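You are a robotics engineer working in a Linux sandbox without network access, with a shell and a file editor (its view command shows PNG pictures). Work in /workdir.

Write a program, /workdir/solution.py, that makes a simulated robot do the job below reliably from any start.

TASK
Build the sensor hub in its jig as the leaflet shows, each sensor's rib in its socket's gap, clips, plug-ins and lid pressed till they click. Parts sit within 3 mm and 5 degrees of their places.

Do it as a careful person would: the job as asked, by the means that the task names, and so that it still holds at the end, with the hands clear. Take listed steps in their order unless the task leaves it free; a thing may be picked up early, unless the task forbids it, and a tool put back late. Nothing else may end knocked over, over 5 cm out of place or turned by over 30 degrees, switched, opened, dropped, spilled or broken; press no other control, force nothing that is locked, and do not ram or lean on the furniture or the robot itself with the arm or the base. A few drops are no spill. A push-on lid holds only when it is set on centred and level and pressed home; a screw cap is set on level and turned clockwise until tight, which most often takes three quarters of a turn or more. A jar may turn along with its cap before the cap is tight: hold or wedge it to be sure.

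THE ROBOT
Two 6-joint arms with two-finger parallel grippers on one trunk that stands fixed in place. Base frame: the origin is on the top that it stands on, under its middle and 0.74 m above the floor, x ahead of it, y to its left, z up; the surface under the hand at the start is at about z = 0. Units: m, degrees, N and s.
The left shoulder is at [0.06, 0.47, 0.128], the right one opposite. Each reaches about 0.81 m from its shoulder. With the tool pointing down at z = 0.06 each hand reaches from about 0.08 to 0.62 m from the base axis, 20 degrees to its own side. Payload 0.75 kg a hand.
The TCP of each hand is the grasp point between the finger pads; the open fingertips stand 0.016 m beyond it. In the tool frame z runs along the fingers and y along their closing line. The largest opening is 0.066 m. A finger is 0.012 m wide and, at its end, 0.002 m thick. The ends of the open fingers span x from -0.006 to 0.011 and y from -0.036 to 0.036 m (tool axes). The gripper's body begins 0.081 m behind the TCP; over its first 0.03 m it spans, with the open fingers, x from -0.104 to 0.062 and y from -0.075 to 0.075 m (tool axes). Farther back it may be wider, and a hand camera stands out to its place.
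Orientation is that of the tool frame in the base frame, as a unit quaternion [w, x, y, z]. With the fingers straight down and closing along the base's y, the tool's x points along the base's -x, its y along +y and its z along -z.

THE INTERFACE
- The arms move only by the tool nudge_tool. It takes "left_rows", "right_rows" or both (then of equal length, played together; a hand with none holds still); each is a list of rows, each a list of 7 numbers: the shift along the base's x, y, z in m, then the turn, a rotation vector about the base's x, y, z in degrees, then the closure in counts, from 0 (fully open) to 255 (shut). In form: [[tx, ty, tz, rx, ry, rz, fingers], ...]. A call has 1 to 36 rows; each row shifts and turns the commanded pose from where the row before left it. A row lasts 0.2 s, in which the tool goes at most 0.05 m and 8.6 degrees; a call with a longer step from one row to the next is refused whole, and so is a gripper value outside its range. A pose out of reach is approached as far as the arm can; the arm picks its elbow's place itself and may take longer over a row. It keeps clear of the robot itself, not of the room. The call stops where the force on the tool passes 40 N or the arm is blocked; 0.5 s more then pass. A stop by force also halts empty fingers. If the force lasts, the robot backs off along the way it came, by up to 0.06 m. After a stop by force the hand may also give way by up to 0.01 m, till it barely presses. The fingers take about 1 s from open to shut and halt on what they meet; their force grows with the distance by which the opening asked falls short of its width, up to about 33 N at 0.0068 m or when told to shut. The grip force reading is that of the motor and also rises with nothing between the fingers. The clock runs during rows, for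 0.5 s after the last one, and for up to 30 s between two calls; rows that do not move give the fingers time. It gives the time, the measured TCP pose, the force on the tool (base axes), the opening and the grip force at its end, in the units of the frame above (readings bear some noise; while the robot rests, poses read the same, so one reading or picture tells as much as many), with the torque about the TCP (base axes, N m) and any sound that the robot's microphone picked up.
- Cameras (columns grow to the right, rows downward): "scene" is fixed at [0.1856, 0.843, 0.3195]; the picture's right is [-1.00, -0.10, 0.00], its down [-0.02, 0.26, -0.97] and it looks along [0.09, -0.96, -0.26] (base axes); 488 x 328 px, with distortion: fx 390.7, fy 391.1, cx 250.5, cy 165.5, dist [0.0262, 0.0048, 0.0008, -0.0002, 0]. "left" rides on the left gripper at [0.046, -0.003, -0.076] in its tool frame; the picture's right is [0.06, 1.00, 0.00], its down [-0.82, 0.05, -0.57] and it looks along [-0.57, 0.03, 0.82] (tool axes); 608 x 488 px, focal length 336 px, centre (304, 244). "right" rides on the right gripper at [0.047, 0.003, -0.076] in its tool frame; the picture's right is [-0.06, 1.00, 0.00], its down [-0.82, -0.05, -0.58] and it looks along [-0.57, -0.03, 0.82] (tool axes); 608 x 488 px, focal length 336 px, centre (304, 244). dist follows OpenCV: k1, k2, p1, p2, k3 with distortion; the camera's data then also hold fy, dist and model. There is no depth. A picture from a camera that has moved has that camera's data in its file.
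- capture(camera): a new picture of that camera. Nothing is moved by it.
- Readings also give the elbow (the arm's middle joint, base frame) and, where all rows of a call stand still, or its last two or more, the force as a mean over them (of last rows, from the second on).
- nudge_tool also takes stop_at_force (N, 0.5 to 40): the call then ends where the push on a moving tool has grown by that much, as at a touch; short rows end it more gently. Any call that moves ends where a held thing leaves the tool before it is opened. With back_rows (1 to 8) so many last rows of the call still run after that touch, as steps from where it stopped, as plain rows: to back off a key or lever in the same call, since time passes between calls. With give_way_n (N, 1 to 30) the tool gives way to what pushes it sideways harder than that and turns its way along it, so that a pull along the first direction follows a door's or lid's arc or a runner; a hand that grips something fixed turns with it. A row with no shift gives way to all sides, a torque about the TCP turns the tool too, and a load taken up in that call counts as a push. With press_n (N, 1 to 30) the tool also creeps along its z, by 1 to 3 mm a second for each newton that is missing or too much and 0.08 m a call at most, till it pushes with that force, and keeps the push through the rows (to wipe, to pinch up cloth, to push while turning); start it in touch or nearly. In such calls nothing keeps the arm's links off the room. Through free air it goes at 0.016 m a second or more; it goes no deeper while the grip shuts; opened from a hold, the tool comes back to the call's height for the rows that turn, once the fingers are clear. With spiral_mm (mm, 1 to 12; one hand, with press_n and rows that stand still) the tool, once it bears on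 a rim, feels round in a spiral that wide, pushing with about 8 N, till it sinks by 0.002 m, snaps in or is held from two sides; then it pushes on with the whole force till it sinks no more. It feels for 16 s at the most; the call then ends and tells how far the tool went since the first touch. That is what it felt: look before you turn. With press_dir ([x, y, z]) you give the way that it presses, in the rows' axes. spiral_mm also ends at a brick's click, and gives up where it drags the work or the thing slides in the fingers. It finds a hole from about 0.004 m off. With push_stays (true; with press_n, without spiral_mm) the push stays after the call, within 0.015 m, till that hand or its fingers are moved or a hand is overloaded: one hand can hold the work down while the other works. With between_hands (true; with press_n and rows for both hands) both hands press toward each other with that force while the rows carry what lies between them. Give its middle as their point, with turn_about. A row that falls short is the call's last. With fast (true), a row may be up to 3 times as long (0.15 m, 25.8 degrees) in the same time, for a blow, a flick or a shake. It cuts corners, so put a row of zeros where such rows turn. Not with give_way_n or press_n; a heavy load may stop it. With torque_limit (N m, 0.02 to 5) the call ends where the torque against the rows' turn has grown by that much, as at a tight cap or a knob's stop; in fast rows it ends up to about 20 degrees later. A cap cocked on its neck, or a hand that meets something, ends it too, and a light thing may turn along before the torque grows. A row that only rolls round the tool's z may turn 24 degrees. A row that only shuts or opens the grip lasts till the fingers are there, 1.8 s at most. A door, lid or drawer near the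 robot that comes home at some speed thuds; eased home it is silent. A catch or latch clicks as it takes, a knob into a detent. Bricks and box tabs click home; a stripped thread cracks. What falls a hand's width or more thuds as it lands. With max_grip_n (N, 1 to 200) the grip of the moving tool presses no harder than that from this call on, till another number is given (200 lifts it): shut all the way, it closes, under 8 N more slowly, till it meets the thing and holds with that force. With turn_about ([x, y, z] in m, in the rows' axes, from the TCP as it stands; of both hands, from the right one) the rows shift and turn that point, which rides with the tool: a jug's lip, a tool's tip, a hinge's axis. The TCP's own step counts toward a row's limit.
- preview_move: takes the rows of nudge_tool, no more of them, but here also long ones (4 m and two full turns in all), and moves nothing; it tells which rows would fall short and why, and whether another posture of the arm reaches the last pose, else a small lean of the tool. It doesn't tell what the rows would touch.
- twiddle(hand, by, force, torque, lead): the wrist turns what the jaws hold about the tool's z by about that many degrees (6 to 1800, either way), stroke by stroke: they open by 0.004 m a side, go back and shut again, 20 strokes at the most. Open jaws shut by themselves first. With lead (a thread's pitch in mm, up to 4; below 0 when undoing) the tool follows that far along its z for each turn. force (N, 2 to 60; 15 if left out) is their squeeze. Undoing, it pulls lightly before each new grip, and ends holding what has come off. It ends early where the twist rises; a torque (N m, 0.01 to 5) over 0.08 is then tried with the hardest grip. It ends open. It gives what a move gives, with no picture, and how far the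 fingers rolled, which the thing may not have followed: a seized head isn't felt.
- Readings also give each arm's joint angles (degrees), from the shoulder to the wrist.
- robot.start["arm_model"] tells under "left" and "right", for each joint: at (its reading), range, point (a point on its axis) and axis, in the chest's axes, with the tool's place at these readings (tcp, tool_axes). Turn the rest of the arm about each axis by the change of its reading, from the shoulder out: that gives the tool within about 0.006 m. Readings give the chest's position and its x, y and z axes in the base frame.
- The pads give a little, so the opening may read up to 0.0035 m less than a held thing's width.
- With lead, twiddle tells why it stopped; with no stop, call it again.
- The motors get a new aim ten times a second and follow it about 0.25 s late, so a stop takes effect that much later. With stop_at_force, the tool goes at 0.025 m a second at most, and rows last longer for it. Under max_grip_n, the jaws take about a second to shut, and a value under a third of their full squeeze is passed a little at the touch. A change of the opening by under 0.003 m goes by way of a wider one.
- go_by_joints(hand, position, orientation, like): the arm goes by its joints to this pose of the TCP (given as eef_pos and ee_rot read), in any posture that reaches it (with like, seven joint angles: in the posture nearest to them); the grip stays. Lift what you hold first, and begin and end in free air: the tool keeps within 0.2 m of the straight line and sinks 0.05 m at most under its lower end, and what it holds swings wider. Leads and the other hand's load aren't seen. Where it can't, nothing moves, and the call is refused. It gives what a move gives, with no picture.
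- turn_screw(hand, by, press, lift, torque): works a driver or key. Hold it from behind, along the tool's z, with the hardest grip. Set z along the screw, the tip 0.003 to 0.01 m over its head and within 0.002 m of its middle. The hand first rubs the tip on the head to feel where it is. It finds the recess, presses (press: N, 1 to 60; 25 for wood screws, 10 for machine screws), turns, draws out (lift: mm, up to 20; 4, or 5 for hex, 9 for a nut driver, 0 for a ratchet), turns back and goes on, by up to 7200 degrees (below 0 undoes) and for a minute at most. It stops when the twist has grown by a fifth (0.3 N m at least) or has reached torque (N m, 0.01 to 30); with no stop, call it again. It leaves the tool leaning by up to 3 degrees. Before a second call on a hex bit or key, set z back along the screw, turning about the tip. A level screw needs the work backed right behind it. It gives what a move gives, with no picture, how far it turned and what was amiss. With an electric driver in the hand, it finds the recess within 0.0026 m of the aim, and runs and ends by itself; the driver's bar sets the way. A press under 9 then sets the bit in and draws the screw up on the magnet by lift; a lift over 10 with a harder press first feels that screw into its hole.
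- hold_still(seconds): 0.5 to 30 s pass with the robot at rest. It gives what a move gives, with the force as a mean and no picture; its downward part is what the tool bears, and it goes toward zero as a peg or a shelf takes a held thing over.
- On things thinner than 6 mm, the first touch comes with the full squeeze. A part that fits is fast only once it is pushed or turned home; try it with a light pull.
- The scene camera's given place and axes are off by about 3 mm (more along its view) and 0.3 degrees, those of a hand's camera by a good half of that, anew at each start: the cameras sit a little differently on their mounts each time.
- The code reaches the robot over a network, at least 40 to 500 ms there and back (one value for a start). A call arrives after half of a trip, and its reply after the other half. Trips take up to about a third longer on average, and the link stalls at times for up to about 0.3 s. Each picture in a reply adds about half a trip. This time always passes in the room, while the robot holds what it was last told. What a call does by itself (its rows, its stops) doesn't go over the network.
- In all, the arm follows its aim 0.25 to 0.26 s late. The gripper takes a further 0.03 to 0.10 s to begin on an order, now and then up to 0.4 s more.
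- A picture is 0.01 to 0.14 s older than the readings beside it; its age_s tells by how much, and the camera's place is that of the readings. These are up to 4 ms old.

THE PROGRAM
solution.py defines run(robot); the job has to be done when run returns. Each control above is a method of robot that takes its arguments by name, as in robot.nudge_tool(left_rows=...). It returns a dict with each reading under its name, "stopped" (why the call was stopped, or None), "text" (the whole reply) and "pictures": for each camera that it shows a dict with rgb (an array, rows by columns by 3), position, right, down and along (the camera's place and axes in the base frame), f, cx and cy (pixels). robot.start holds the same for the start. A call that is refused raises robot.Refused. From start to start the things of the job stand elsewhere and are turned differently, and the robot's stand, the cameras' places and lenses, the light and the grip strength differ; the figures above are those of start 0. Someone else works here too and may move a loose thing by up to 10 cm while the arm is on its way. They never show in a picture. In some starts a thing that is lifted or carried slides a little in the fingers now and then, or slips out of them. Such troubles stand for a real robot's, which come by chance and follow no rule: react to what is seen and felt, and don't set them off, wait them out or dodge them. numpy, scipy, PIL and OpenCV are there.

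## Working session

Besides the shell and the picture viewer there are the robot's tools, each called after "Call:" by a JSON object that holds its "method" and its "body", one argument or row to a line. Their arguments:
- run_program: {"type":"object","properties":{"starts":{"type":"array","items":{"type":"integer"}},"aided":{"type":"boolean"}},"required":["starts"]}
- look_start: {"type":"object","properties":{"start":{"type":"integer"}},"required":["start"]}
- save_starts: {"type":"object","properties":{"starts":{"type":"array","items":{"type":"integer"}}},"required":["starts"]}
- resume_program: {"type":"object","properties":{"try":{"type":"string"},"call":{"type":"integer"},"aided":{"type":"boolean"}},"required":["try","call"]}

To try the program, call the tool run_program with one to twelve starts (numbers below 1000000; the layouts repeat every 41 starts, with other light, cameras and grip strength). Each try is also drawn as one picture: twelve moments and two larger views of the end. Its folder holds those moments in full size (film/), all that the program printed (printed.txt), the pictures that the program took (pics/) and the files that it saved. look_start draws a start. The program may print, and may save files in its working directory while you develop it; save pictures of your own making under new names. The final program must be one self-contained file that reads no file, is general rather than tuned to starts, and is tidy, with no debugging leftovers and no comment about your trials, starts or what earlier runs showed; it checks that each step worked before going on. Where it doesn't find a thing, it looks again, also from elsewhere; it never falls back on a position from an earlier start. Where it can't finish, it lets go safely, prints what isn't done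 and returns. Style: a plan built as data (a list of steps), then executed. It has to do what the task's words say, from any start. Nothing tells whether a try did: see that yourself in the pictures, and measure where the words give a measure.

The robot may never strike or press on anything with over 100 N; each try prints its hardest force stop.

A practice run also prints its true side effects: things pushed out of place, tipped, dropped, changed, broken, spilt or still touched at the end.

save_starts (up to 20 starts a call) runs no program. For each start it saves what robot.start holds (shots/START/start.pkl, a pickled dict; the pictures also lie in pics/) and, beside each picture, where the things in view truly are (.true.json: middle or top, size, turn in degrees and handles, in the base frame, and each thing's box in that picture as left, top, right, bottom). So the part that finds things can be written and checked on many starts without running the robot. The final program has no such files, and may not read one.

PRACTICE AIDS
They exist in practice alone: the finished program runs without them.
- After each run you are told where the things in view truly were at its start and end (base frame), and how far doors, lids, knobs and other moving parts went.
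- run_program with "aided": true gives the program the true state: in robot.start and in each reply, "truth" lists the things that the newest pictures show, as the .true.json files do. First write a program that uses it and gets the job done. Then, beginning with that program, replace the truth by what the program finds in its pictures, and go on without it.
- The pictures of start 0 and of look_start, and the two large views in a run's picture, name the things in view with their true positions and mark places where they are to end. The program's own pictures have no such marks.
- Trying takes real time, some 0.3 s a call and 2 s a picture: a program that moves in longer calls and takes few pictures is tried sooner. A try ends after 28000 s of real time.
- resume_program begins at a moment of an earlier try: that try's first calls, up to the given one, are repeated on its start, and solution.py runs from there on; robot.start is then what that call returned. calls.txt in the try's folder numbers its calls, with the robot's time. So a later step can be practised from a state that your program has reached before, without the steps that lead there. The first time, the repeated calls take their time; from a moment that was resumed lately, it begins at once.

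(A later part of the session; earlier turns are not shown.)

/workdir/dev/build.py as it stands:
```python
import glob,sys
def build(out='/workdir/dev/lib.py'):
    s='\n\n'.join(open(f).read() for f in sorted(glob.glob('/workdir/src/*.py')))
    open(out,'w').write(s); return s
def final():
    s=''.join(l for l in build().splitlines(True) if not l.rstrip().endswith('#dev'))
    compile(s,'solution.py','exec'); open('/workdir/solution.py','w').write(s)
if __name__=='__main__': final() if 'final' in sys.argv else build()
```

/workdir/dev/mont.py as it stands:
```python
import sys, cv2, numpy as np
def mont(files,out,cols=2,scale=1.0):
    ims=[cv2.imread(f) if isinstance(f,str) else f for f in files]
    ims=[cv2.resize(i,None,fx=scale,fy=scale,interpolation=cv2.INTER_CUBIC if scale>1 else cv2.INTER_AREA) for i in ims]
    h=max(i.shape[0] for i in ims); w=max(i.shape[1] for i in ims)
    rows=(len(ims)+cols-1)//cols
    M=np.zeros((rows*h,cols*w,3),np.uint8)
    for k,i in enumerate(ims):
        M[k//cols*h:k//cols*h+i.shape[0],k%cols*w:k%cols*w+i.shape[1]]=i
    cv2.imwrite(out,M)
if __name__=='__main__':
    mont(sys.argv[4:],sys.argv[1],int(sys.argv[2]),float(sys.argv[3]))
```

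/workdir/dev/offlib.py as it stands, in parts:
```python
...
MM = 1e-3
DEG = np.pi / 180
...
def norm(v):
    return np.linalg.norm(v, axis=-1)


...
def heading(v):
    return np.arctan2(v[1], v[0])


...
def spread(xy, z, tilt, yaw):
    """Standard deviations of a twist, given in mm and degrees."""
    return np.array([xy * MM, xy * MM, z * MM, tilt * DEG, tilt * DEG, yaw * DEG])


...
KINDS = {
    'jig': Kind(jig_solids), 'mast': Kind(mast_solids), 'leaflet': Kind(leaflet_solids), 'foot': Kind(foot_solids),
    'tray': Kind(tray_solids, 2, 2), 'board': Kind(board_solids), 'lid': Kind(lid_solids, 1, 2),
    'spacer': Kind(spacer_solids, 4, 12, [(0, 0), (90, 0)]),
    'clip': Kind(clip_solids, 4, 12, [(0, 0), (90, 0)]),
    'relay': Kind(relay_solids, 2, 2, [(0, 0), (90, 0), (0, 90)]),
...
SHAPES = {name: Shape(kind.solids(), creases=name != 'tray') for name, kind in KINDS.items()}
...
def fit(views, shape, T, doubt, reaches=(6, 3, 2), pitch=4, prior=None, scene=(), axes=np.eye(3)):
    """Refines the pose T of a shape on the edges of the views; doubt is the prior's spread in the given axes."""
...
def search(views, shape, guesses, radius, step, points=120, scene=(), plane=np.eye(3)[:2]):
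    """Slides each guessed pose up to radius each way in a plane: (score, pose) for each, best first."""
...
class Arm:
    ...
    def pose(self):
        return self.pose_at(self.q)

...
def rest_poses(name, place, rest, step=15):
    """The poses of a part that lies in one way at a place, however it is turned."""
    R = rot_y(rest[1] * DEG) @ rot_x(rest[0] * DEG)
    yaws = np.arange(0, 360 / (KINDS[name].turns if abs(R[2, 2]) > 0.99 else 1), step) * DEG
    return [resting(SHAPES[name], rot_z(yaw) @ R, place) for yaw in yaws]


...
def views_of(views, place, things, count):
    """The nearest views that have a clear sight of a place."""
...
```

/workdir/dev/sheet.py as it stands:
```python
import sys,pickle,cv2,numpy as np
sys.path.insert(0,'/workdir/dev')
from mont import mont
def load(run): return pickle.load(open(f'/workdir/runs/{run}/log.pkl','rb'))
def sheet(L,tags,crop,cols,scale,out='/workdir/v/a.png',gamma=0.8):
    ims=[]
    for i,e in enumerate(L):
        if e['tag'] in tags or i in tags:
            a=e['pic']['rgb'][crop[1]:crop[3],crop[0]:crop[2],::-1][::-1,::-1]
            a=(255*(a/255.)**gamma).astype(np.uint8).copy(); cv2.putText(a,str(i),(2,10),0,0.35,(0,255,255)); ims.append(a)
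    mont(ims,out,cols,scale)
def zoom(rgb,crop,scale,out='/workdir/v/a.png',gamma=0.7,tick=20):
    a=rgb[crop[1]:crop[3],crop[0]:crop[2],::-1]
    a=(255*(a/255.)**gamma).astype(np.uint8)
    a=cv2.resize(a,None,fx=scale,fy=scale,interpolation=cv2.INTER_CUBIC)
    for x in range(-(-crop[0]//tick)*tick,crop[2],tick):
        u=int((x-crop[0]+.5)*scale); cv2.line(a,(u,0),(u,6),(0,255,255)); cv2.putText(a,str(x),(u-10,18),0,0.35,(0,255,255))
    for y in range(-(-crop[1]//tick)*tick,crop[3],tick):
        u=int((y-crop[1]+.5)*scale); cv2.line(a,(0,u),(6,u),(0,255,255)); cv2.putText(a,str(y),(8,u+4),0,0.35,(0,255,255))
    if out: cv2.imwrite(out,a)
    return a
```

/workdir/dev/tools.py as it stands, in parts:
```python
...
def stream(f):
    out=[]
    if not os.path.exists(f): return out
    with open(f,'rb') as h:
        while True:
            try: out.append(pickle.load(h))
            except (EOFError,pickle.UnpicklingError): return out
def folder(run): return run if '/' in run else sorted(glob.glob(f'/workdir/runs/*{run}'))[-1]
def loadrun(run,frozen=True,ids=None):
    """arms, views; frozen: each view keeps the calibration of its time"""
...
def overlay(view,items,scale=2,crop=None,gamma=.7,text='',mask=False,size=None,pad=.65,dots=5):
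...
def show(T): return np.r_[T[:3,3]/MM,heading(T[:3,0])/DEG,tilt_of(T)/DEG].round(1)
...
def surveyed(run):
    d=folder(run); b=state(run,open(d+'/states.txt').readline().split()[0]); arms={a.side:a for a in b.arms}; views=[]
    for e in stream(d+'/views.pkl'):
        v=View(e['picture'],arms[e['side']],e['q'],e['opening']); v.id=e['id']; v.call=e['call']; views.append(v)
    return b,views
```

```bash
cd /workdir && cat dev/tools.py && cat src/30_view.py && cat dev/stub.py dev/dropstub.py
```

```text
import os; os.environ['OPENBLAS_NUM_THREADS']='1'
import sys,pickle,json,time,glob,copy; sys.path.insert(0,'/workdir/dev')
import build; build.build('/workdir/dev/offlib.py')
from offlib import *
import offlib as lib, devlog
from mont import mont
from sheet import zoom
def stream(f):
    out=[]
    if not os.path.exists(f): return out
    with open(f,'rb') as h:
        while True:
            try: out.append(pickle.load(h))
            except (EOFError,pickle.UnpicklingError): return out
def folder(run): return run if '/' in run else sorted(glob.glob(f'/workdir/runs/*{run}'))[-1]
def loadrun(run,frozen=True,ids=None):
    """arms, views; frozen: each view keeps the calibration of its time"""
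    d=folder(run); R=type('R',(),dict(start=pickle.load(open(d+'/start.pkl','rb'))))
    arms={s:Arm(R,s,[]) for s in ('left','right')}; views={}
    for e in stream(d+'/views.pkl'):
        if ids is not None and e['id'] not in ids: continue
        a=arms[e['side']]
        if frozen: a=copy.copy(a); a.set_error(e['error']); a.mount=e['mount']
        v=View(e['picture'],a,e['q'],e['opening']); v.id=e['id']; views[v.id]=v
    return arms,views
def overlay(view,items,scale=2,crop=None,gamma=.7,text='',mask=False,size=None,pad=.65,dots=5):
    items=[(SHAPES[s] if isinstance(s,str) else s,T) for s,T in items]
    if crop=='auto':
        px=view.project(carry(items[0][1],items[0][0].corners)); c=(px.min(0)+px.max(0))/2; r=min(330,max(20,(px.max(0)-px.min(0)).max()*pad))
        if r==330: c=np.array([304,244])
        crop=(c[0]-r,c[1]-r,c[0]+r,c[1]+r)
    if crop is None: crop=(0,0,608,488)
    if size: scale=size/(crop[2]-crop[0])
    A=np.array([[scale,0,-crop[0]*scale],[0,scale,-crop[1]*scale]],float)
    a=(255*(view.rgb[...,::-1]/255.)**gamma).astype(np.uint8)
    if mask: a[view.clear==0,2]=120
    a=cv2.warpAffine(a,A,(int(round((crop[2]-crop[0])*scale)),int(round((crop[3]-crop[1])*scale))),flags=cv2.INTER_CUBIC)
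    for (shape,T),col in zip(items,itertools.cycle([(0,0,255),(0,255,255),(255,0,255),(255,255,0)])):
        o=shape.outline(carry(inverse(T),view.eye),dots/scale/view.f,1.3/view.f)
        for u in view.project(carry(T,o.points))@A[:,:2].T+A[:,2]:
            if abs(u).max()<5000: cv2.circle(a,(int(u[0]*16),int(u[1]*16)),10,col,-1,cv2.LINE_AA,4)
    cv2.putText(a,text,(3,12),0,0.42,(0,0,0),3); cv2.putText(a,text,(3,12),0,0.42,(0,255,255)); return a
def tw(t): return np.r_[t[:3]/MM,t[3:]/DEG]
def show(T): return np.r_[T[:3,3]/MM,heading(T[:3,0])/DEG,tilt_of(T)/DEG].round(1)
def bundle(make,P,free,views,poses,doubt,rounds=3,reach=2.5,pitch=3,sig=1.0,**k):
    P=dict(P); P0=dict(P); priors=list(poses); poses=list(poses)
    for it in range(rounds):
        sh=Shape(make(P)); d=[]
        for n in free:
            Q=dict(P); Q[n]+=0.01; d.append((Shape(make(Q)).ends-sh.ends)/0.01)
        nf=len(free); H=np.eye(nf)/sig**2; g=np.array([P0[n]-P[n] for n in free])/sig**2; sc=[]
        for i,v in enumerate(views):
            f=fit([v],sh,poses[i],doubt,(reach,),pitch,prior=priors[i],**k); poses[i]=T=f.pose; sc.append(f.score)
            e=Edges(v,sh,T,pitch,**k)
            if len(e)<6: continue
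            e.match(T,reach); m,J=e.misses(T); w=e.weight/(1+(m/(.5*reach))**2)**2
            o=e.outline; Jp=np.array([(((D[o.edge,0]*(1-o.along[:,None])+D[o.edge,1]*o.along[:,None])@T[:3,:3].T)*J[:,:3]).sum(1) for D in d]).T
            S=np.diag(doubt**-2.); A=np.linalg.inv((J.T*w)@J+S); B=(Jp.T*w)@J
            H+=(Jp.T*w)@Jp-B@A@B.T; g+=Jp.T@(w*m)-B@A@(J.T@(w*m)+S@twist_between(T,priors[i]))
        for n,x in zip(free,np.linalg.solve(H,g)): P[n]+=x
    sd=np.sqrt(np.diag(np.linalg.inv(H)))
    print('scores',np.array(sc)); print(', '.join(f'{n}={P[n]:.2f}'+(f'(±{s:.1f})' if s>.15 else '') for n,s in zip(free,sd)))
    return P,poses
def calrun(s):
    A,V=loadrun(f'008_start{s}',False); C,J=pickle.load(open(f'/workdir/v/cal{s}.pkl','rb'))
    for k,a in A.items(): a.set_error(C[k][0]); a.mount=C[k][1]
    for v in V.values(): v.refresh()
    return list(A.values()),list(V.values()),Thing('jig',J)
def bigrun(s):
    arms,views,jig=calrun(s)
    for a in arms: a.cast=colour_cast([v for v in views if v.arm is a])
    f=f'/workdir/v/big{s}.pkl'
    if not os.path.exists(f):
        things=[jig,Thing('mast',np.eye(4))]+[Thing('foot',frame(a.shoulder*(1,1,0))) for a in arms]
        for n,z in (('lid',.05),('board',.003),('tray',.007)): things+=find_large(views,n,z,KINDS[n].count,things)
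        things+=find_large(views,'leaflet',0,1,things,lambda p:carry(inverse(jig.pose),p)[...,1]>0)
        recalibrate(arms,views,things,(4,2,2))
        pickle.dump(([a.error for a in arms],[(t.name,t.pose) for t in things]),open(f,'wb'))
        print(s,*[f'{x.name}{show(x.pose)}' for x in things[6:]])
    E,T=pickle.load(open(f,'rb'))
    for a,e in zip(arms,E): a.set_error(e)
    for v in views: v.refresh()
    return arms,views,[Thing(*t) for t in T]
def state(run,call):
    sys.modules['lib']=lib
    return pickle.load(open(folder(run)+f'/state_{call}.pkl','rb'))[0]
def truths(layout):
    out=[]
    for f in glob.glob(f'/workdir/shots/{layout%41}/pics/*.true.json'):
        for t in json.load(open(f))['things']:
            if not any(t['name']==o['name'] and t.get('centre')==o.get('centre') for o in out): out.append(t)
    return out
def surveyed(run):
    d=folder(run); b=state(run,open(d+'/states.txt').readline().split()[0]); arms={a.side:a for a in b.arms}; views=[]
    for e in stream(d+'/views.pkl'):
        v=View(e['picture'],arms[e['side']],e['q'],e['opening']); v.id=e['id']; v.call=e['call']; views.append(v)
    return b,views
# ---------------------------------------------------------------------------- pictures

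# Rows: brightness, red against blue, green against magenta.  Hue counts for more, as shadows spare it.
TONES = np.array([[1 / 3, 1 / 3, 1 / 3], [0.9, 0, -0.9], [-0.5, 1, -0.5]], np.float32)
BENCH_TONE = TONES @ np.log(PAINT['bench'])
SHADOW_REACH = 0.14     # this near to its camera, the hand's shadow may turn a weak contrast round


def camera_pose(picture):
    u, _, v = np.linalg.svd(np.c_[picture['right'], picture['down'], picture['along']])
    return frame(picture['position'], u @ v)


class View:
    """A hand camera's picture, taken at the joint angles q, with the best known pose of that camera."""

    def __init__(self, picture, arm, q, opening):
        self.picture, self.arm, self.q, self.opening = picture, arm, q, opening
        self.rgb = picture['rgb']
        self.f = picture['f']
        self.centre = np.array([picture['cx'], picture['cy']]) - 0.5
        self.refresh()

    def refresh(self):
        """Takes over what is now known of the arm; clear marks the pixels that no finger hides."""
        self.tool = self.arm.pose_at(self.q)
        self.pose = self.tool @ self.arm.mount
        hidden = np.ones(self.rgb.shape[:2], np.uint8)
        hidden[1:-1, 1:-1] = 0
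        for solid in finger_solids(self.opening) + knuckle_solids(self.opening):
            pixels = self.project(carry(self.tool, solid.corners))
            cv2.fillConvexPoly(hidden, cv2.convexHull(np.round(pixels).astype(np.int32)), 1)
        self.clear = 1 - cv2.dilate(hidden, np.ones((5, 5), np.uint8))

    @property
    @functools.lru_cache(10)
    def smooth(self):
        return cv2.GaussianBlur(self.rgb.astype(np.float32), (0, 0), 0.7) + 8

    @property
    def eye(self):
        return self.pose[:3, 3]

    def project(self, points):
        local = (points - self.eye) @ self.pose[:3, :3]
        return self.f * local[..., :2] / np.maximum(local[..., 2:], 0.012) + self.centre

    def rays(self, pixels):
        flat = (np.asarray(pixels, float) - self.centre) / self.f
        return unit(np.concatenate([flat, np.ones_like(flat[..., :1])], -1)) @ self.pose[:3, :3].T

    def shows(self, pixels):
        h, w = self.clear.shape
        u, v = np.clip(np.round(pixels), 0, (w - 1, h - 1)).astype(int).T
        return self.clear[v, u].T > 0

    def tones(self, blur):
        return cv2.transform(cv2.log(cv2.GaussianBlur(self.smooth, (0, 0), blur)), TONES)

    def share(self, shape, T):
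        """How much of the shape lies in the clear part of the picture."""
        return self.shows(self.project(carry(T, shape.probes))).mean()


def cast_rays(things, eye, rays):
    """How far each ray runs till it meets one of the things, and the tone and the normal's rise there."""
    depth = np.full(len(rays), np.inf)
    tone, rise = np.tile(BENCH_TONE, (len(rays), 1)), np.ones(len(rays))
    for thing in things:
        shape, T = thing.shape, thing.pose
        to = carry(T, shape.middle) - eye
        near = np.flatnonzero((rays @ to) ** 2 >= to @ to - shape.radius ** 2)
        if len(near):
            d, face = shape.trace(carry(inverse(T), eye), rays[near] @ T[:3, :3])
            nearer = d < depth[near]
            hit, face = near[nearer], face[nearer]
            depth[hit], tone[hit], rise[hit] = d[nearer], shape.shades(T[2, :3])[face] @ TONES.T, shape.normals[face] @ T[2, :3]
    return depth, tone, rise


def sample(image, pixels):
    """The image at an n x m array of pixel positions."""
    return cv2.remap(image, np.ascontiguousarray(pixels, np.float32), None, cv2.INTER_LINEAR,
                     borderMode=cv2.BORDER_REPLICATE)


class Edges:
    """The edges that a shape at about the pose T shows in one view."""

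    def __init__(self, view, shape, T, pitch, scene=(), whole=False):
        self.view = view
        outline = shape.outline(carry(inverse(T), view.eye), pitch / view.f, 1.3 / view.f)
        points = carry(T, outline.points)
        rays = unit(points - view.eye)
        keep = view.shows(view.project(points)) | whole
        keep[keep] = cast_rays(scene, view.eye, rays[keep])[0] > norm(points[keep] - view.eye) - 1.5 * MM
        self.outline = Outline(*(column[keep] for column in outline))
        self.across = unit(np.cross(rays[keep], self.outline.tangents @ T[:3, :3].T))
        self.sides = (shape.shades(T[2, :3]) @ TONES.T)[self.outline.faces]
        point, side = np.nonzero(self.outline.faces < 0)
        beside = unit(rays[keep][point] + (2 * side[:, None] - 1) * self.across[point] * 1.3 / view.f)
        self.sides[point, side] = cast_rays(scene, view.eye, beside)[1]
        step = self.sides[:, 1] - self.sides[:, 0]
        self.contrast = unit(step)
        self.shadowed = (norm(step) < 0.7) & (norm(points[keep] - view.eye) < SHADOW_REACH)

    def __len__(self):
        return len(self.contrast)

    def project(self, T):
        """Pixels, and unit normals in the picture, of the edge points."""
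        points = carry(T, self.outline.points)
        pixels = self.view.project(points)
        along = unit(self.view.project(points + 1e-4 * self.outline.tangents @ T[:3, :3].T) - pixels)
        return pixels, along[:, ::-1] * (-1, 1)

    def match(self, T, reach):
        """Finds the likeliest picture edge within reach pixels of each model edge point."""
        pixels, self.normals = self.project(T)
        steps = np.arange(-np.ceil(reach) - 2, np.ceil(reach) + 2.1)
        line = pixels[:, None] + steps[:, None] * self.normals[:, None]
        along = (self.normals[:, ::-1] * (1, -1))[:, None]
        profile = sum(sample(self.view.smooth, line + k * along) for k in (-1.5, 0, 1.5))
        slope = ((profile[:, 2:] - profile[:, :-2]) / (2 * profile.mean(1, keepdims=True))) @ TONES.T
        agreed = np.einsum('ntc,nc->nt', slope, self.contrast)
        strength = 0.5 * (norm(slope) + np.where(self.shadowed[:, None], np.abs(agreed), agreed))
        before, here, after = strength[:, :-2], strength[:, 1:-1], strength[:, 2:]
        steps = steps[2:-2]
        merit = np.where((here > before) & (here >= after), np.sqrt(np.abs(here)), 0) * np.exp(-(steps / reach) ** 2)
        pick = np.arange(len(pixels)), merit.argmax(1)
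        a, b, c = before[pick], here[pick], after[pick]
        offset = steps[pick[1]] + np.clip(0.5 * (a - c) / np.minimum(a - 2 * b + c, -1e-9), -0.5, 0.5)
        self.found = pixels + offset[:, None] * self.normals
        self.seen = self.view.shows(pixels) & self.view.shows(self.found)
        self.weight = np.clip((b - 0.008) / 0.03, 0, 1) * (merit[pick] > 0) * self.seen

    def misses(self, T):
        """Pixels from each model edge to its match, and their derivative by a twist of T."""
        R = self.view.pose[:3, :3]
        arms = self.outline.points @ T[:3, :3].T
        local = (arms + T[:3, 3] - self.view.eye) @ R
        flat = local[:, :2] / local[:, 2:]
        miss = ((self.found - self.view.centre - self.view.f * flat) * self.normals).sum(1)
        push = np.c_[self.normals, -(self.normals * flat).sum(1)] @ R.T * (self.view.f / local[:, 2:])
        return miss, np.c_[push, np.cross(arms, push)]


class Fit(namedtuple('Fit', 'pose score crosswise count information')):
    """score is the share of the count of edge points that the pictures bear out; crosswise is that of the level ones."""

    @property
    def merit(self):
        return self.count * (self.score - 0.45)


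def fit(views, shape, T, doubt, reaches=(6, 3, 2), pitch=4, prior=None, scene=(), axes=np.eye(3)):
    """Refines the pose T of a shape on the edges of the views; doubt is the prior's spread in the given axes."""
    prior = T if prior is None else prior
    stiffness = np.kron(np.eye(2), axes) / doubt ** 2 @ np.kron(np.eye(2), axes.T)
    for reach in reaches:
        sets = [e for e in (Edges(view, shape, T, pitch, scene) for view in views) if len(e) > 5]
        if not sets:
            return Fit(T, 0.0, 0.0, 0, np.zeros((6, 6)))
        for _ in range(2):
            for edges in sets:
                edges.match(T, reach)
            trust = np.concatenate([edges.weight for edges in sets])
            for scale in (0.6, 0.4, 0.3):
                miss, slope = (np.concatenate(x) for x in zip(*(edges.misses(T) for edges in sets)))
                weight = trust / (1 + (miss / (scale * reach)) ** 2) ** 2
                information = (slope.T * weight) @ slope
                pull = slope.T @ (weight * miss) + stiffness @ twist_between(T, prior)
                T = nudged(T, np.linalg.solve(information + stiffness, pull))
    seen = np.concatenate([edges.seen for edges in sets])
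    level = np.concatenate([edges.normals[:, 1] for edges in sets]) ** 2
    borne = trust * np.exp(-0.5 * miss ** 2)
    return Fit(T, borne.sum() / max(seen.sum(), 1), borne @ level / max(seen @ level, 1), seen.sum(), information)


def search(views, shape, guesses, radius, step, points=120, scene=(), plane=np.eye(3)[:2]):
    """Slides each guessed pose up to radius each way in a plane: (score, pose) for each, best first."""
    steps = np.arange(-round(radius / step), round(radius / step) + 1) * step
    shifts = np.stack(np.meshgrid(steps, steps), -1).reshape(-1, 2) @ plane
    agreed, seen = np.zeros((2, len(guesses), len(shifts)))
    for view in views:
        distance = norm(carry(guesses[0], shape.middle) - view.eye)
        blur = max(1.2, view.f * step / distance)
        tones = np.dstack([view.tones(0.6 * blur), view.clear])
        R = view.pose[:3, :3]
        moves = (shifts @ R).astype(np.float32)
        for k, T in enumerate(guesses):
            edges = Edges(view, shape, T, max(2.0, 10 * view.f * shape.radius / distance / points), scene, whole=True)
            if not len(edges):
                continue
            some = slice(None, None, 1 + len(edges) // (2 * points))
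            sides = []
            for side in (-0.7, 0.7):
                beside = carry(T, edges.outline.points[some]) + side * blur * distance / view.f * edges.across[some]
                local = ((beside - view.eye) @ R).astype(np.float32)[:, None] + moves
                flat = local[..., :2] / np.maximum(local[..., 2:], 0.01)
                sides.append(sample(tones, flat * view.f + view.centre.astype(np.float32)))
            clear = sides[0][..., 3] * sides[1][..., 3]
            match = ((sides[1] - sides[0])[..., :3] @ edges.contrast[some, :, None].astype(np.float32))[..., 0]
            match = np.where(edges.shadowed[some, None], np.maximum(match, -0.7 * match), match)
            agreed[k] += (clear * match / (np.abs(match) + 0.15)).mean(0)
            seen[k] += clear.mean(0)
    scores = agreed / (seen + 0.3)
    return sorted(((s.max(), shifted(T, shifts[s.argmax()])) for s, T in zip(scores, guesses)), key=lambda r: -r[0])
import os, sys
os.environ['OPENBLAS_NUM_THREADS'] = '1'
sys.path.insert(0, '/workdir/dev')
from lib import run
import os, sys
os.environ['OPENBLAS_NUM_THREADS'] = '1'
sys.path.insert(0, '/workdir/dev')
import lib, devlog, numpy as np
from lib import run
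rng=np.random.default_rng(devlog.START); plain=lib.Arm.send; dropped=[-99]
def send(self, aims):
    if self.held and len(aims)>11 and devlog.N[0]-dropped[-1]>14 and rng.random()<0.3:
        dropped.append(devlog.N[0]); k=int(rng.integers(3,len(aims)-2)); n=len(aims)
        rows=self.rows(aims[:k]); rows[-1]=rows[-1][:6]+[float(255*(1-(self.opening+0.012)/0.066))]
        self.read(self.robot.nudge_tool(**{self.side+'_rows':rows[:34]+[[0]*6+[rows[-1][6]]]})); devlog.trace_move(self,rows)
        devlog.trace('DROP',self.held.name,k,n,self.pose[:3,3]*1e3)
        self.aim=aims[k-1]; self.reply=dict(self.reply,stopped='dropped '+self.held.name)
        return False
    return plain(self,aims)
lib.Arm.send=send
```

```bash
cd /workdir && cat src/20_models.py && ls runs/025_start222 | head -30
```

```text
# ---------------------------------------------------------------------------- the kit
# Sizes in mm.  Each model stands on z = 0, with x along the hub's length and y toward its back.

STUDS = [(-56, -36), (-56, 36), (46, -36), (56, 36)]
RELAY_SOCKETS = [(-30, 32), (30, 32)]
SENSOR_SOCKETS = [(-39, 0), (-13, 0), (13, 0), (39, 0)]
FUSE_SOCKET, BLOCK_SOCKET, HEATSINK = (18, -32), (-20, -32), (0, 32)
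CORNERS = list(itertools.product((-1, 1), repeat=2))
LEDGE, FLOOR, SPACER_HEIGHT, BOARD_THICKNESS, TRAY_FLOOR = 12.8, 14.0, 13.1, 1.6, 4.0


def jig_solids():
    """The jig with the hub's base in it."""
    solids = [slab((0, 0), (221, 157.2), (0, 8), 'alloy'), slab((0, 0), (160, 102), (8, FLOOR), 'floor')]
    solids += walls((0, 0), (170, 112), 5, (8, LEDGE), 'grey') + walls((0, 0), (162.6, 104.6), 3.55, (10, 20.4), 'grey')
    for a, b in CORNERS:
        solids += [box((a * 85.1, a * 95.7), (b * 35.4, b * 66.7), (8, 11.45), 'black'),
                   box((a * 60.5, a * 85.1), (b * 56.2, b * 66.7), (8, 11.45), 'black'),
                   disc((a * 103.8, b * 71.85), 4.3, (8, 8.3), 'dark')]
    for stud in STUDS:
        solids += [disc(stud, 2, (FLOOR, 34.3), 'brass', sides=12), disc(stud, 2, (34.3, 38), 'brass', 0.9, 12)]
    return solids


def board_solids():
    top = BOARD_THICKNESS
    solids = [slab((0, 0), (133.3, 91.8), (0, top), 'pcb'), slab(HEATSINK, (22, 16), (top, 4), 'grey')]
    solids += [slab((x, HEATSINK[1]), (1.9, 16), (4, 23.6), 'grey') for x in np.linspace(-10.05, 10.05, 6)]
    for stud in STUDS:
        solids += [disc(stud, 5.56, (1, top + 0.02), 'gold'), disc(stud, 3.4, (1, top + 0.04), 'dark')]
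    solids += walls(FUSE_SOCKET, (20.9, 8), 1.5, (top, 8.1), 'black')
    solids += walls(BLOCK_SOCKET, (30.1, 19.1), 2.3, (top, 7.5), 'green')
    for socket in SENSOR_SOCKETS:
        solids += walls(socket, (25.2, 15.2), 2.3, (top, 5.2), 'beige', (2.25, 6.84))
    for socket in RELAY_SOCKETS:
        solids += walls(socket, (25.1, 20.1), 2.3, (top, 7.5), 'black')
    return solids


def spacer_solids():
    return [disc((0, 0), 6.45, (0, SPACER_HEIGHT), 'white'), disc((0, 0), 3.45, (-0.03, SPACER_HEIGHT + 0.03), 'floor')]


def clip_solids():
    return [disc((0, 0), 6.33, (0, 12.7), 'yellow'), disc((0, 0), 6.33, (12.7, 14.7), 'amber', 5.25),
            disc((0, 0), 5.25, (12.7, 14.72), 'yellow'), disc((0, 0), 2.5, (-0.03, 1), 'dark')]


def relay_solids():
    return [slab((0, 0), (19.8, 15), (0, 24), 'blue'), slab((0, 0), (12.6, 8.5), (23, 24.05), 'white')]


def fuse_solids():
    return ([slab((0, 0), (18.4, 3.7), (6.7, 16.7), 'red'), slab((0, 0), (19, 4.8), (16.7, 19), 'red')]
            + [slab((x, 0), (5.3, 1.5), (0, 6.7), 'alloy') for x in (-4.7, 4.7)])


def block_solids():
    solids = [slab((0, 0), (25, 14.1), (0, 18), 'green')]
    for x in (-8.7, -2.9, 2.9, 8.7):
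        solids += [disc((x, 0), 2, (17, 19.2), 'dark', sides=10)]
        solids += [slab((x, y), (3.8, 0.1), (9.8, 15.1), 'black') for y in (-7.05, 7.05)]
    return solids


def sensor_solids():
    return [slab((0, 0), (20, 10), (0, 12.5), 'white'), box((3, 6.1), (-4, -7.65), (0, 9.8), 'white'),
            box((-9.5, -0.5), (-0.3, 0.3), (12.5, 30.5), 'brown'), box((-8.9, -0.9), (-1.5, 1.8), (30.5, 36.4), 'black')]


def lid_solids():
    return ([slab((0, 0), (170, 112), (0, 46), 'lid'), slab((0, 0), (111, 34), (46, 64.2), 'maroon')]
            + [slab((k * 10.2, y), (3.1, 15), (45, 46.05), 'dark') for k in range(-4, 5) for y in (-36, 36)])


def tray_solids():
    return (walls((0, 0), (230, 140), 5.5, (0, 7.5), 'black') + walls((0, 0), (225.5, 135.5), 1, (7.5, 10), 'black')
            + [slab((0, 0), (224, 134), (0, TRAY_FLOOR), 'tray')])


def leaflet_solids():
    return [prism([(-212, -96), (212, -96), (212, 96), (-212, 96)], [(-212, 52), (212, 52), (212, 60), (-212, 60)],
                  0, 265, 'lid')]


def foot_solids():
    """An arm's foot."""
    plate = placed([disc((0, 0), 106, (0, 8), 'black', sides=8)], frame(R=rot_z(np.pi / 8)))
    return plate + [disc((0, 0), 70, (0, 130), 'black')]


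def mast_solids():
    return ([disc((0, 0), 52, (0, 55), 'black'), disc((-5, 0), 48, (55, 120), 'black', 32)]
            + placed([disc((0, 0), 22, (0, 400), 'black')], frame((0, 0, 0.06), rot_y(-0.3))))


# turns: in how many turns about its upright it is the same.
# rests: the ways in which it may lie, in degrees about x and y.
Kind = namedtuple('Kind', 'solids count turns rests', defaults=[1, 1, []])
KINDS = {
    'jig': Kind(jig_solids), 'mast': Kind(mast_solids), 'leaflet': Kind(leaflet_solids), 'foot': Kind(foot_solids),
    'tray': Kind(tray_solids, 2, 2), 'board': Kind(board_solids), 'lid': Kind(lid_solids, 1, 2),
    'spacer': Kind(spacer_solids, 4, 12, [(0, 0), (90, 0)]),
    'clip': Kind(clip_solids, 4, 12, [(0, 0), (90, 0)]),
    'relay': Kind(relay_solids, 2, 2, [(0, 0), (90, 0), (0, 90)]),
    'fuse': Kind(fuse_solids, 1, 2, [(88, 0), (120, 0), (60, 0), (25, 0), (0, 0), (0, 90), (180, 0)]),
    'block': Kind(block_solids, 1, 2, [(0, 0), (90, 0), (0, 90), (180, 0)]),
    'sensor': Kind(sensor_solids, 4, 1, [(0, 0), (90, -10), (-90, 0), (0, 90), (0, -90)]),
}
# Only the hole in a clip's foot, or the label on a relay's head, tells their ends apart: which end, and the mark's tone there.
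MARKS = {'clip': (-1, (-1, 0, 0)), 'relay': (1, (0, 1, 0))}
SHAPES = {name: Shape(kind.solids(), creases=name != 'tray') for name, kind in KINDS.items()}
SMALL = [name for name, kind in KINDS.items() if kind.rests]

# Each finger is a wedge: rows of z, lowest x, highest x, inner y and outer y (tool axes, y from its pad).
FINGER = np.array([(-35, -19.5, 19.6, 4.7, 20), (16.5, -1.8, 8.1, 0, 1.9)])
FINGERTIP = np.array([3.1, 0, 16.5]) * MM
HAND_BODY = [((-24, 24), (-75, 75), (-105, -55)), ((40, 62), (-10, 10), (-95, -70)), ((-108, -20), (-22, 22), (-140, -85))]
WIDEST = 0.066


def finger_solids(opening):
    def outline(row, side):
        _, x0, x1, y0, y1 = row
        return [(x, side * (y + opening / 2 / MM)) for x, y in [(x0, y0), (x1, y0), (x1, y1), (x0, y1)][::side]]
    return [prism(outline(FINGER[0], side), outline(FINGER[1], side), *FINGER[:, 0], 'black') for side in (-1, 1)]


def knuckle_solids(opening):
    return [box((-22, 25), side * (opening / 2 / MM + np.array([6, 60])), (-66, -40), 'black') for side in (-1, 1)]


def hand_points():
    """Points on the shut hand, how each moves along y with the opening, and the room that each needs."""
    points = []
    for z in (16.5, 14, 11, 7, 2, -4, -11, -19, -28, -40):
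        x0, x1, y0, y1 = FINGER[1, 1:] + (FINGER[0, 1:] - FINGER[1, 1:]) * (16.5 - z) / 51.5
        for x, y in itertools.product(np.linspace(x0, x1, 5), np.linspace(y0, y1, 2 if z > 5 else 3)):
            points += [(x, side * y, z, side / 2, 0.06 * (16.5 - z)) for side in (-1, 1)]
    for x, y, side in itertools.product((-22, 0, 25), (6, 22, 38), (-1, 1)):
        points.append((x, side * y, -42, side / 2, 5))
    for spans in HAND_BODY:
        grid = itertools.product(*(np.linspace(a, b, 2 + (b - a) // 25) for a, b in spans))
        points += [(*point, 0, 8) for point in grid]
    points += [(0, 0, z, 0, 50) for z in (-130, -165, -200)]
    points = np.array(points)
    return points[:, :3] * MM, np.outer(points[:, 3], (0, 1, 0)), points[:, 4] * MM


HAND_POINTS, HAND_SLIDES, HAND_ROOM = hand_points()
calls.txt
film
film.png
fits.pkl
log.txt
moves.pkl
pics
printed.txt
solution.py
start.pkl
state_105.pkl
state_128.pkl
state_158.pkl
state_183.pkl
state_214.pkl
state_277.pkl
state_309.pkl
state_339.pkl
state_491.pkl
state_74.pkl
states.txt
views.pkl
```

```bash
cd /workdir && grep -n "DROP" -A28 runs/025_start222/log.txt | tail -90 | cut -c1-170; cat runs/025_start222/states.txt
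```

```text
469:DROP clip 6 19 [406.87 126.12  98.98]
470-SETBACK dropped clip
471-    c235 t491.1 r686 l 2 [406.8 126.2  98.9] F [ 5.4 -6.1  0.7] o 0 23.3 
472-    c236 t493.1 r687 l 7 [408.2 125.7 137.7] F [ 0.6  0.2 -3.8] o 0 24 
473-    c237 t495.1 r687 l 2 [408.3 126.1 140.9] F [-0.4  0.8 -2.8] o 66 0 
474-    c238 t500.2 r689 l 22 [424.8 134.6 148.7] F [-5.3  5.4 -3. ] o 66 0 
475-  arrived [-0.13 -0.12 -1.29]
476-    c239 view 55
477-    c240 t505.6 r692 l 22 [392.8 141.2 151.8] F [ 2.4 -2.5 -1.2] o 66 0 
478-  arrived [0.22 0.92 1.81]
479-    c241 view 56
480-    c242 t511.0 r694 l 22 [397.3 107.2 148.9] F [-1.4  2.8 -0.5] o 66 0 
481-  arrived [-1.21 -0.78 -1.08]
482-    c243 view 57
483-  refit relay 3 0.834 [ 0.17 -0.46 -0.41 -0.57 -1.22  0.42]
484-  spot [513. 229.   0.] 2 {'clip': 0.57}
485-  spot [477.  70.   0.] 3 {}
486-  spot [351. 184.   4.] 2 {}
487-  spot [366. 193.   0.] 2 {}
488-  spot [354. 166.   4.] 3 {}
489-  spot [552. 190.   0.] 1 {}
490-  spot [555.  88.   0.] 2 {}
491-  spot [ 444. -101.    0.] 1 {}
492-  spot [456.  76.   0.] 3 {}
493-  spot [459. 151.   0.] 3 {}
494-  spot [ 459. -101.    0.] 1 {}
495-    c244 t513.8 r696 l 2 [397.3 107.  148.9] F [-2.6  3.3 -0.4] o 23.8 0.2 
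496-    c245 preview 12 every row is in reach
497-    c246 t515.4 r697 l 2 [397.4 107.  148.8] F [-0.4 -0.1 -0.1] o 16.8 0.1 
74 202.3 Step(part='spacer', on='jig', at=(-56, -36, 14.0), entry=24, clicks=False)
105 281.6 Step(part='spacer', on='jig', at=(-56, 36, 14.0), entry=24, clicks=False)
128 317.9 Step(part='spacer', on='jig', at=(46, -36, 14.0), entry=24, clicks=False)
158 362.2 Step(part='spacer', on='jig', at=(56, 36, 14.0), entry=24, clicks=False)
183 410.5 Step(part='board', on='jig', at=(0, 0, 27.1), entry=11, clicks=False)
214 462.6 Step(part='clip', on='jig', at=(-56, -36, 28.700000000000003), entry=9.5, clicks=True)
277 559.4 Step(part='clip', on='jig', at=(-56, 36, 28.700000000000003), entry=9.5, clicks=True)
309 608.1 Step(part='clip', on='jig', at=(46, -36, 28.700000000000003), entry=9.5, clicks=True)
339 655.1 Step(part='clip', on='jig', at=(56, 36, 28.700000000000003), entry=9.5, clicks=True)
491 1091.9 end
```

```bash
cd /workdir && sed -n '495,2000p' runs/025_start222/log.txt | grep -v "^    c[0-9]* t\|preview\|arrived" | awk '/c339|MOVE/{p=1} p' | tail -110 | cut -c1-150 | grep -v "{}$" | head -90
```

```text
    c440 view 115
    c442 view 116
    c444 view 117
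    c446 view 118
    c448 view 119
    c450 view 120
    c453 view 121
    c455 view 122
    c457 view 123
    c460 view 124
    c462 view 125
    c464 view 126
    c466 view 127
    c468 view 128
    c470 view 129
    c472 view 130
    c474 view 131
    c476 view 132
    c478 view 133
    c480 view 134
    c482 view 135
    c484 view 136
    c487 view 137
    c489 view 138
    c491 view 139
  refit tray 2 0.798 [ 0.25  0.21 -0.56 -0.55 -0.65 -0.09]
  refit tray 3 0.82 [ 0.27  0.56 -0.44  0.48  0.52  0.03]
  refit relay 3 0.888 [-0.32  0.31 -0.49  0.25  0.73  0.07]
  refit fuse 2 0.833 [-0.05 -0.13  0.79  0.03  0.79 -0.66]
  refit block 3 0.877 [ 0.35 -1.37 -1.49 -3.57  0.32 -0.84]
  refit sensor 2 0.842 [ 0.25 -0.03 -0.79 -0.39  0.06  0.49]
  refit sensor 3 0.776 [-0.16 -0.18 -0.18  0.27  0.58 -0.01]
  refit sensor 3 0.852 [-0.07 -0.05 -0.87 -0.44  0.56 -0.79]
  refit sensor 3 0.766 [ 0.53 -0.66 -0.33 -2.01 -1.11  1.44]
  spot [510. 229.   0.] 7 {'clip': 0.52}
  spot [294. -11.  29.] 7 {'clip': 0.55}
  spot [294. -38.  29.] 7 {'clip': 0.51}
  spot [336.  43.  29.] 7 {'clip': 0.6}
  spot [297.  34.  29.] 7 {'clip': 0.48}
  spot [294.   7.  29.] 7 {'clip': 0.43}
  spot [264.  64.  29.] 7 {'clip': 0.8}
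  spot [327.  76.  20.] 7 {'clip': 0.38}
  spot [252. -68.  29.] 7 {'clip': 0.3}
  spot [276. -38.  29.] 7 {'clip': 0.23}
  spot [249.  49.  14.] 7 {'clip': 0.56}
CHECKPOINT 491 end
```

```bash
cd /workdir/dev && cat > t1.py <<'E'
from tools import *
b,views=surveyed('025_start222')
place=np.array([.510,.229,0])
things=[t for t in b.things if t.name!='clip']
ch=views_of([v for v in views if v.id>100],place,things,7)
print([v.id for v in ch],[round(norm(v.eye-place),3) for v in ch])
shape=SHAPES['clip']; ims=[]
res=[]
for rest in KINDS['clip'].rests:
    for s,T in search(ch[:4],shape,rest_poses('clip',place,rest),12*MM,1.5*MM,50,[]):
        f=fit(ch[:4],shape,T,spread(4,1,6,10),(5,3,2),2.5)
        res.append(f); print(rest,round(s,3),round(heading(T[:3,2])/DEG),round(f.score,2),f.count,round(f.merit),round(heading(f.pose[:3,2])/DEG),show(f.pose))
best=max(res,key=lambda f:f.score)
ims=[overlay(v,[('clip',best.pose)],crop='auto',size=300,pad=1.0,dots=8) for v in ch[:4]]+[overlay(v,[('clip',best.pose)],crop='auto',size=300,pad=1.0,dots=800) for v in ch[:4]]
cv2.imwrite('../v/a.png',np.vstack([np.hstack(ims[:4]),np.hstack(ims[4:])]))
E
python3 t1.py
```

```text
[111, 110, 109, 120, 132, 108, 133] [np.float64(0.31), np.float64(0.337), np.float64(0.383), np.float64(0.404), np.float64(0.456), np.float64(0.458), np.float64(0.543)]
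(0, 0) 0.503 0 0.54 226 19 -76 [509.  232.1  -0.9   4.3  10.8]
(0, 0) 0.501 0 0.54 221 19 -80 [509.2 232.1  -0.9  11.9   9.7]
(90, 0) 0.548 15 0.49 175 6 21 [502.8 226.2   6.3 111.4  88.4]
(90, 0) 0.542 -105 0.52 175 12 -108 [513.5 237.5   6.5 -17.7  93.6]
(90, 0) 0.538 75 0.43 169 -3 66 [507.2 224.2   5.9 155.9  90.9]
(90, 0) 0.537 30 0.51 182 11 38 [505.8 225.1   5.6 127.8  86.6]
(90, 0) 0.534 60 0.47 177 3 61 [506.4 224.5   5.5 150.7  89.9]
(90, 0) 0.52 -60 0.59 179 25 -58 [504.3 238.4   6.5  32.   80. ]
(90, 0) 0.516 90 0.49 166 7 98 [ 510.2  224.9    5.9 -172.3   96.4]
(90, 0) 0.515 -90 0.48 179 6 -87 [509.3 238.4   6.5   2.6  93.9]
(90, 0) 0.512 -75 0.54 177 16 -72 [506.6 238.8   6.7  18.   85.8]
(90, 0) 0.49 0 0.47 176 3 14 [502.1 227.    6.4 103.7  90. ]
(90, 0) 0.486 -165 0.43 167 -4 -155 [515.8 234.5   6.3 -64.8  97.9]
(90, 0) 0.483 -45 0.59 167 24 -51 [503.7 237.7   6.9  38.4  81. ]
(90, 0) 0.479 -120 0.49 176 7 -120 [515.2 235.8   6.1 -30.4  94.7]
(90, 0) 0.479 45 0.47 181 4 43 [505.4 225.7   5.1 133.2  88.9]
(90, 0) 0.479 -135 0.51 184 11 -137 [516.1 233.4   5.8 -47.4  96.8]
(90, 0) 0.463 -15 0.44 182 -2 -10 [502.4 232.5   6.1  79.8  89.4]
(90, 0) 0.463 -30 0.58 168 21 -40 [502.  236.7   6.7  50.2  79.1]
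(90, 0) 0.445 -150 0.51 178 10 -141 [516.2 233.1   5.7 -50.9  97.6]
(90, 0) 0.444 180 0.43 177 -4 -176 [516.7 233.6   6.5 -85.7  96.7]
(90, 0) 0.433 120 0.46 173 1 114 [ 511.3  225.8    6.5 -156.5   98.2]
(90, 0) 0.423 105 0.47 175 3 108 [ 510.9  225.5    6.4 -161.9   96.8]
(90, 0) 0.403 135 0.46 176 2 122 [ 512.3  225.1    6.8 -148.2  103. ]
(90, 0) 0.4 150 0.46 167 1 148 [ 514.6  228.2    6.9 -122.1  100.8]
(90, 0) 0.383 165 0.45 180 1 178 [516.7 232.2   6.3 -91.9  99.7]
```

View /workdir/v/a.png

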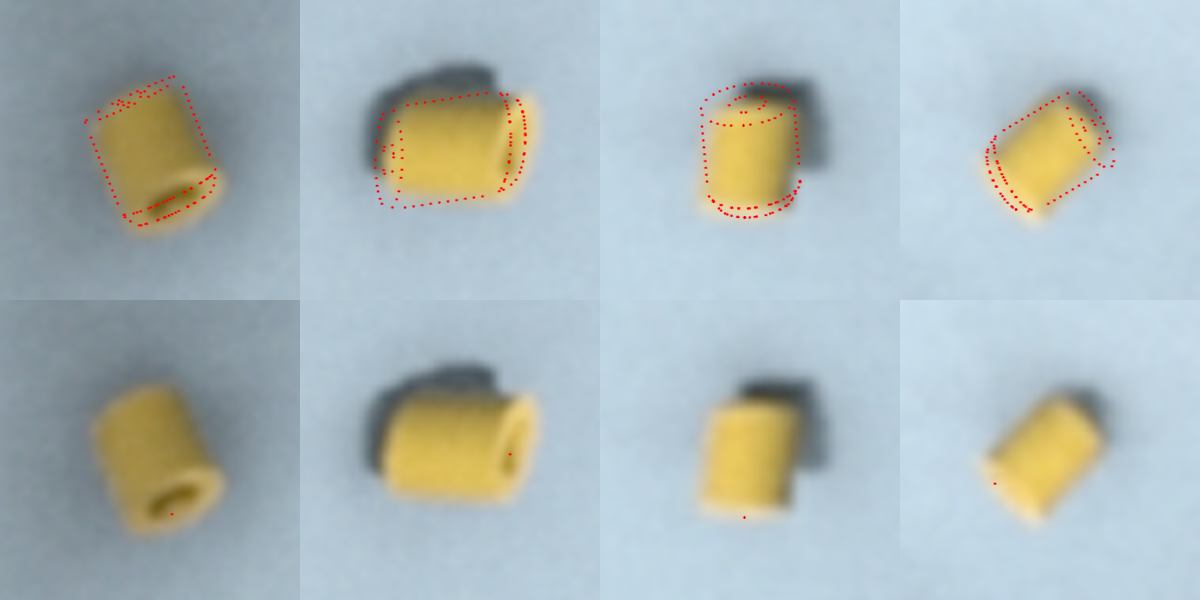

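```bash
cd /workdir/dev && cat > t2.py <<'E'
from tools import *
ims=[]
for run in sorted(glob.glob('/workdir/runs/025_start*')):
    F=stream(run+'/fits.pkl')
    if not F: continue
    if run.endswith('221'): print(F[0])
    break
E
python3 t2.py; cat fits.py; grep -h -A14 "^MOVE clip" ../runs/024_*/log.txt | grep gripped | awk '{print $2}' | sort -n | tr '\n' ' '; echo; grep -h -A14 "^MOVE spacer" ../runs/024_*/log.txt | grep gripped | awk '{print $2}' | sort -n | tr '\n' ' '
```

```text
{'ids': [5], 'name': 'clip', 'pose': array([[ 0.98, -0.21, -0.  ,  0.4 ],
       [ 0.21,  0.98,  0.  ,  0.15],
       [ 0.  , -0.  ,  1.  , -0.  ],
       [ 0.  ,  0.  ,  0.  ,  1.  ]]), 'score': np.float64(0.747776323884039), 'tag': 'found'}
from tools import *
def sheet(run,tags,names=None,ids=None,size=200,cols=7,pad=.9,limit=35,every=1,out='../v/a.png',pred=None):
    F=[f for f in stream(folder(run)+'/fits.pkl') if f['tag'] in tags and (not names or f['name'] in names) and (not ids or f['ids'][-1] in ids) and (not pred or pred(f))][::every][:limit]
    _,V=loadrun(run,ids={i for f in F for i in f['ids']})
    ims=[overlay(V[i],[(f['name'],f['pose'])],crop='auto',size=size,pad=pad,text=f"{i} {f['tag']} {f['score']:.2f}") for f in F for i in f['ids'][-2:] if i in V]
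    if out: mont(ims,out,cols)
    return ims
if __name__=='__main__': eval('sheet('+sys.argv[1]+')')
11.8 11.8 11.8 11.9 11.9 11.9 11.9 11.9 11.9 12 12 12 12 12.2 
11.5 11.6 11.8 11.9 12 
```

```bash
cd /workdir/dev && cat > t2.py <<'E'
from fits import *
ims=[]
for run in sorted(glob.glob('/workdir/runs/025_start*')):
    F=[f for f in stream(run+'/fits.pkl') if f['name']=='clip' and f['tag'] in('refit','found') and abs(f['pose'][2,2])<.5][:2]
    if not F: continue
    _,V=loadrun(run,ids={i for f in F for i in f['ids']})
    ims+=[overlay(V[f['ids'][0]],[('clip',f['pose'])],crop='auto',size=260,pad=.85,dots=14,text=f"{run[-3:]} {f['ids'][0]} {f['score']:.2f}") for f in F]
ims=ims[:10]
for run in ('025_start221','025_start223'):
    F=[f for f in stream(folder(run)+'/fits.pkl') if f['name']=='clip' and f['tag'] in('refit','held','placed') and abs(f['pose'][2,2])>.9][:5]
    _,V=loadrun(run,ids={i for f in F for i in f['ids']})
    ims+=[overlay(V[f['ids'][0]],[('clip',f['pose'])],crop='auto',size=260,pad=.85,dots=14,text=f"{run[-3:]} {f['ids'][0]} {f['tag']} {f['score']:.2f}") for f in F]
mont(ims,'../v/a.png',5)
E
python3 t2.py
```

```text
(no output)
```

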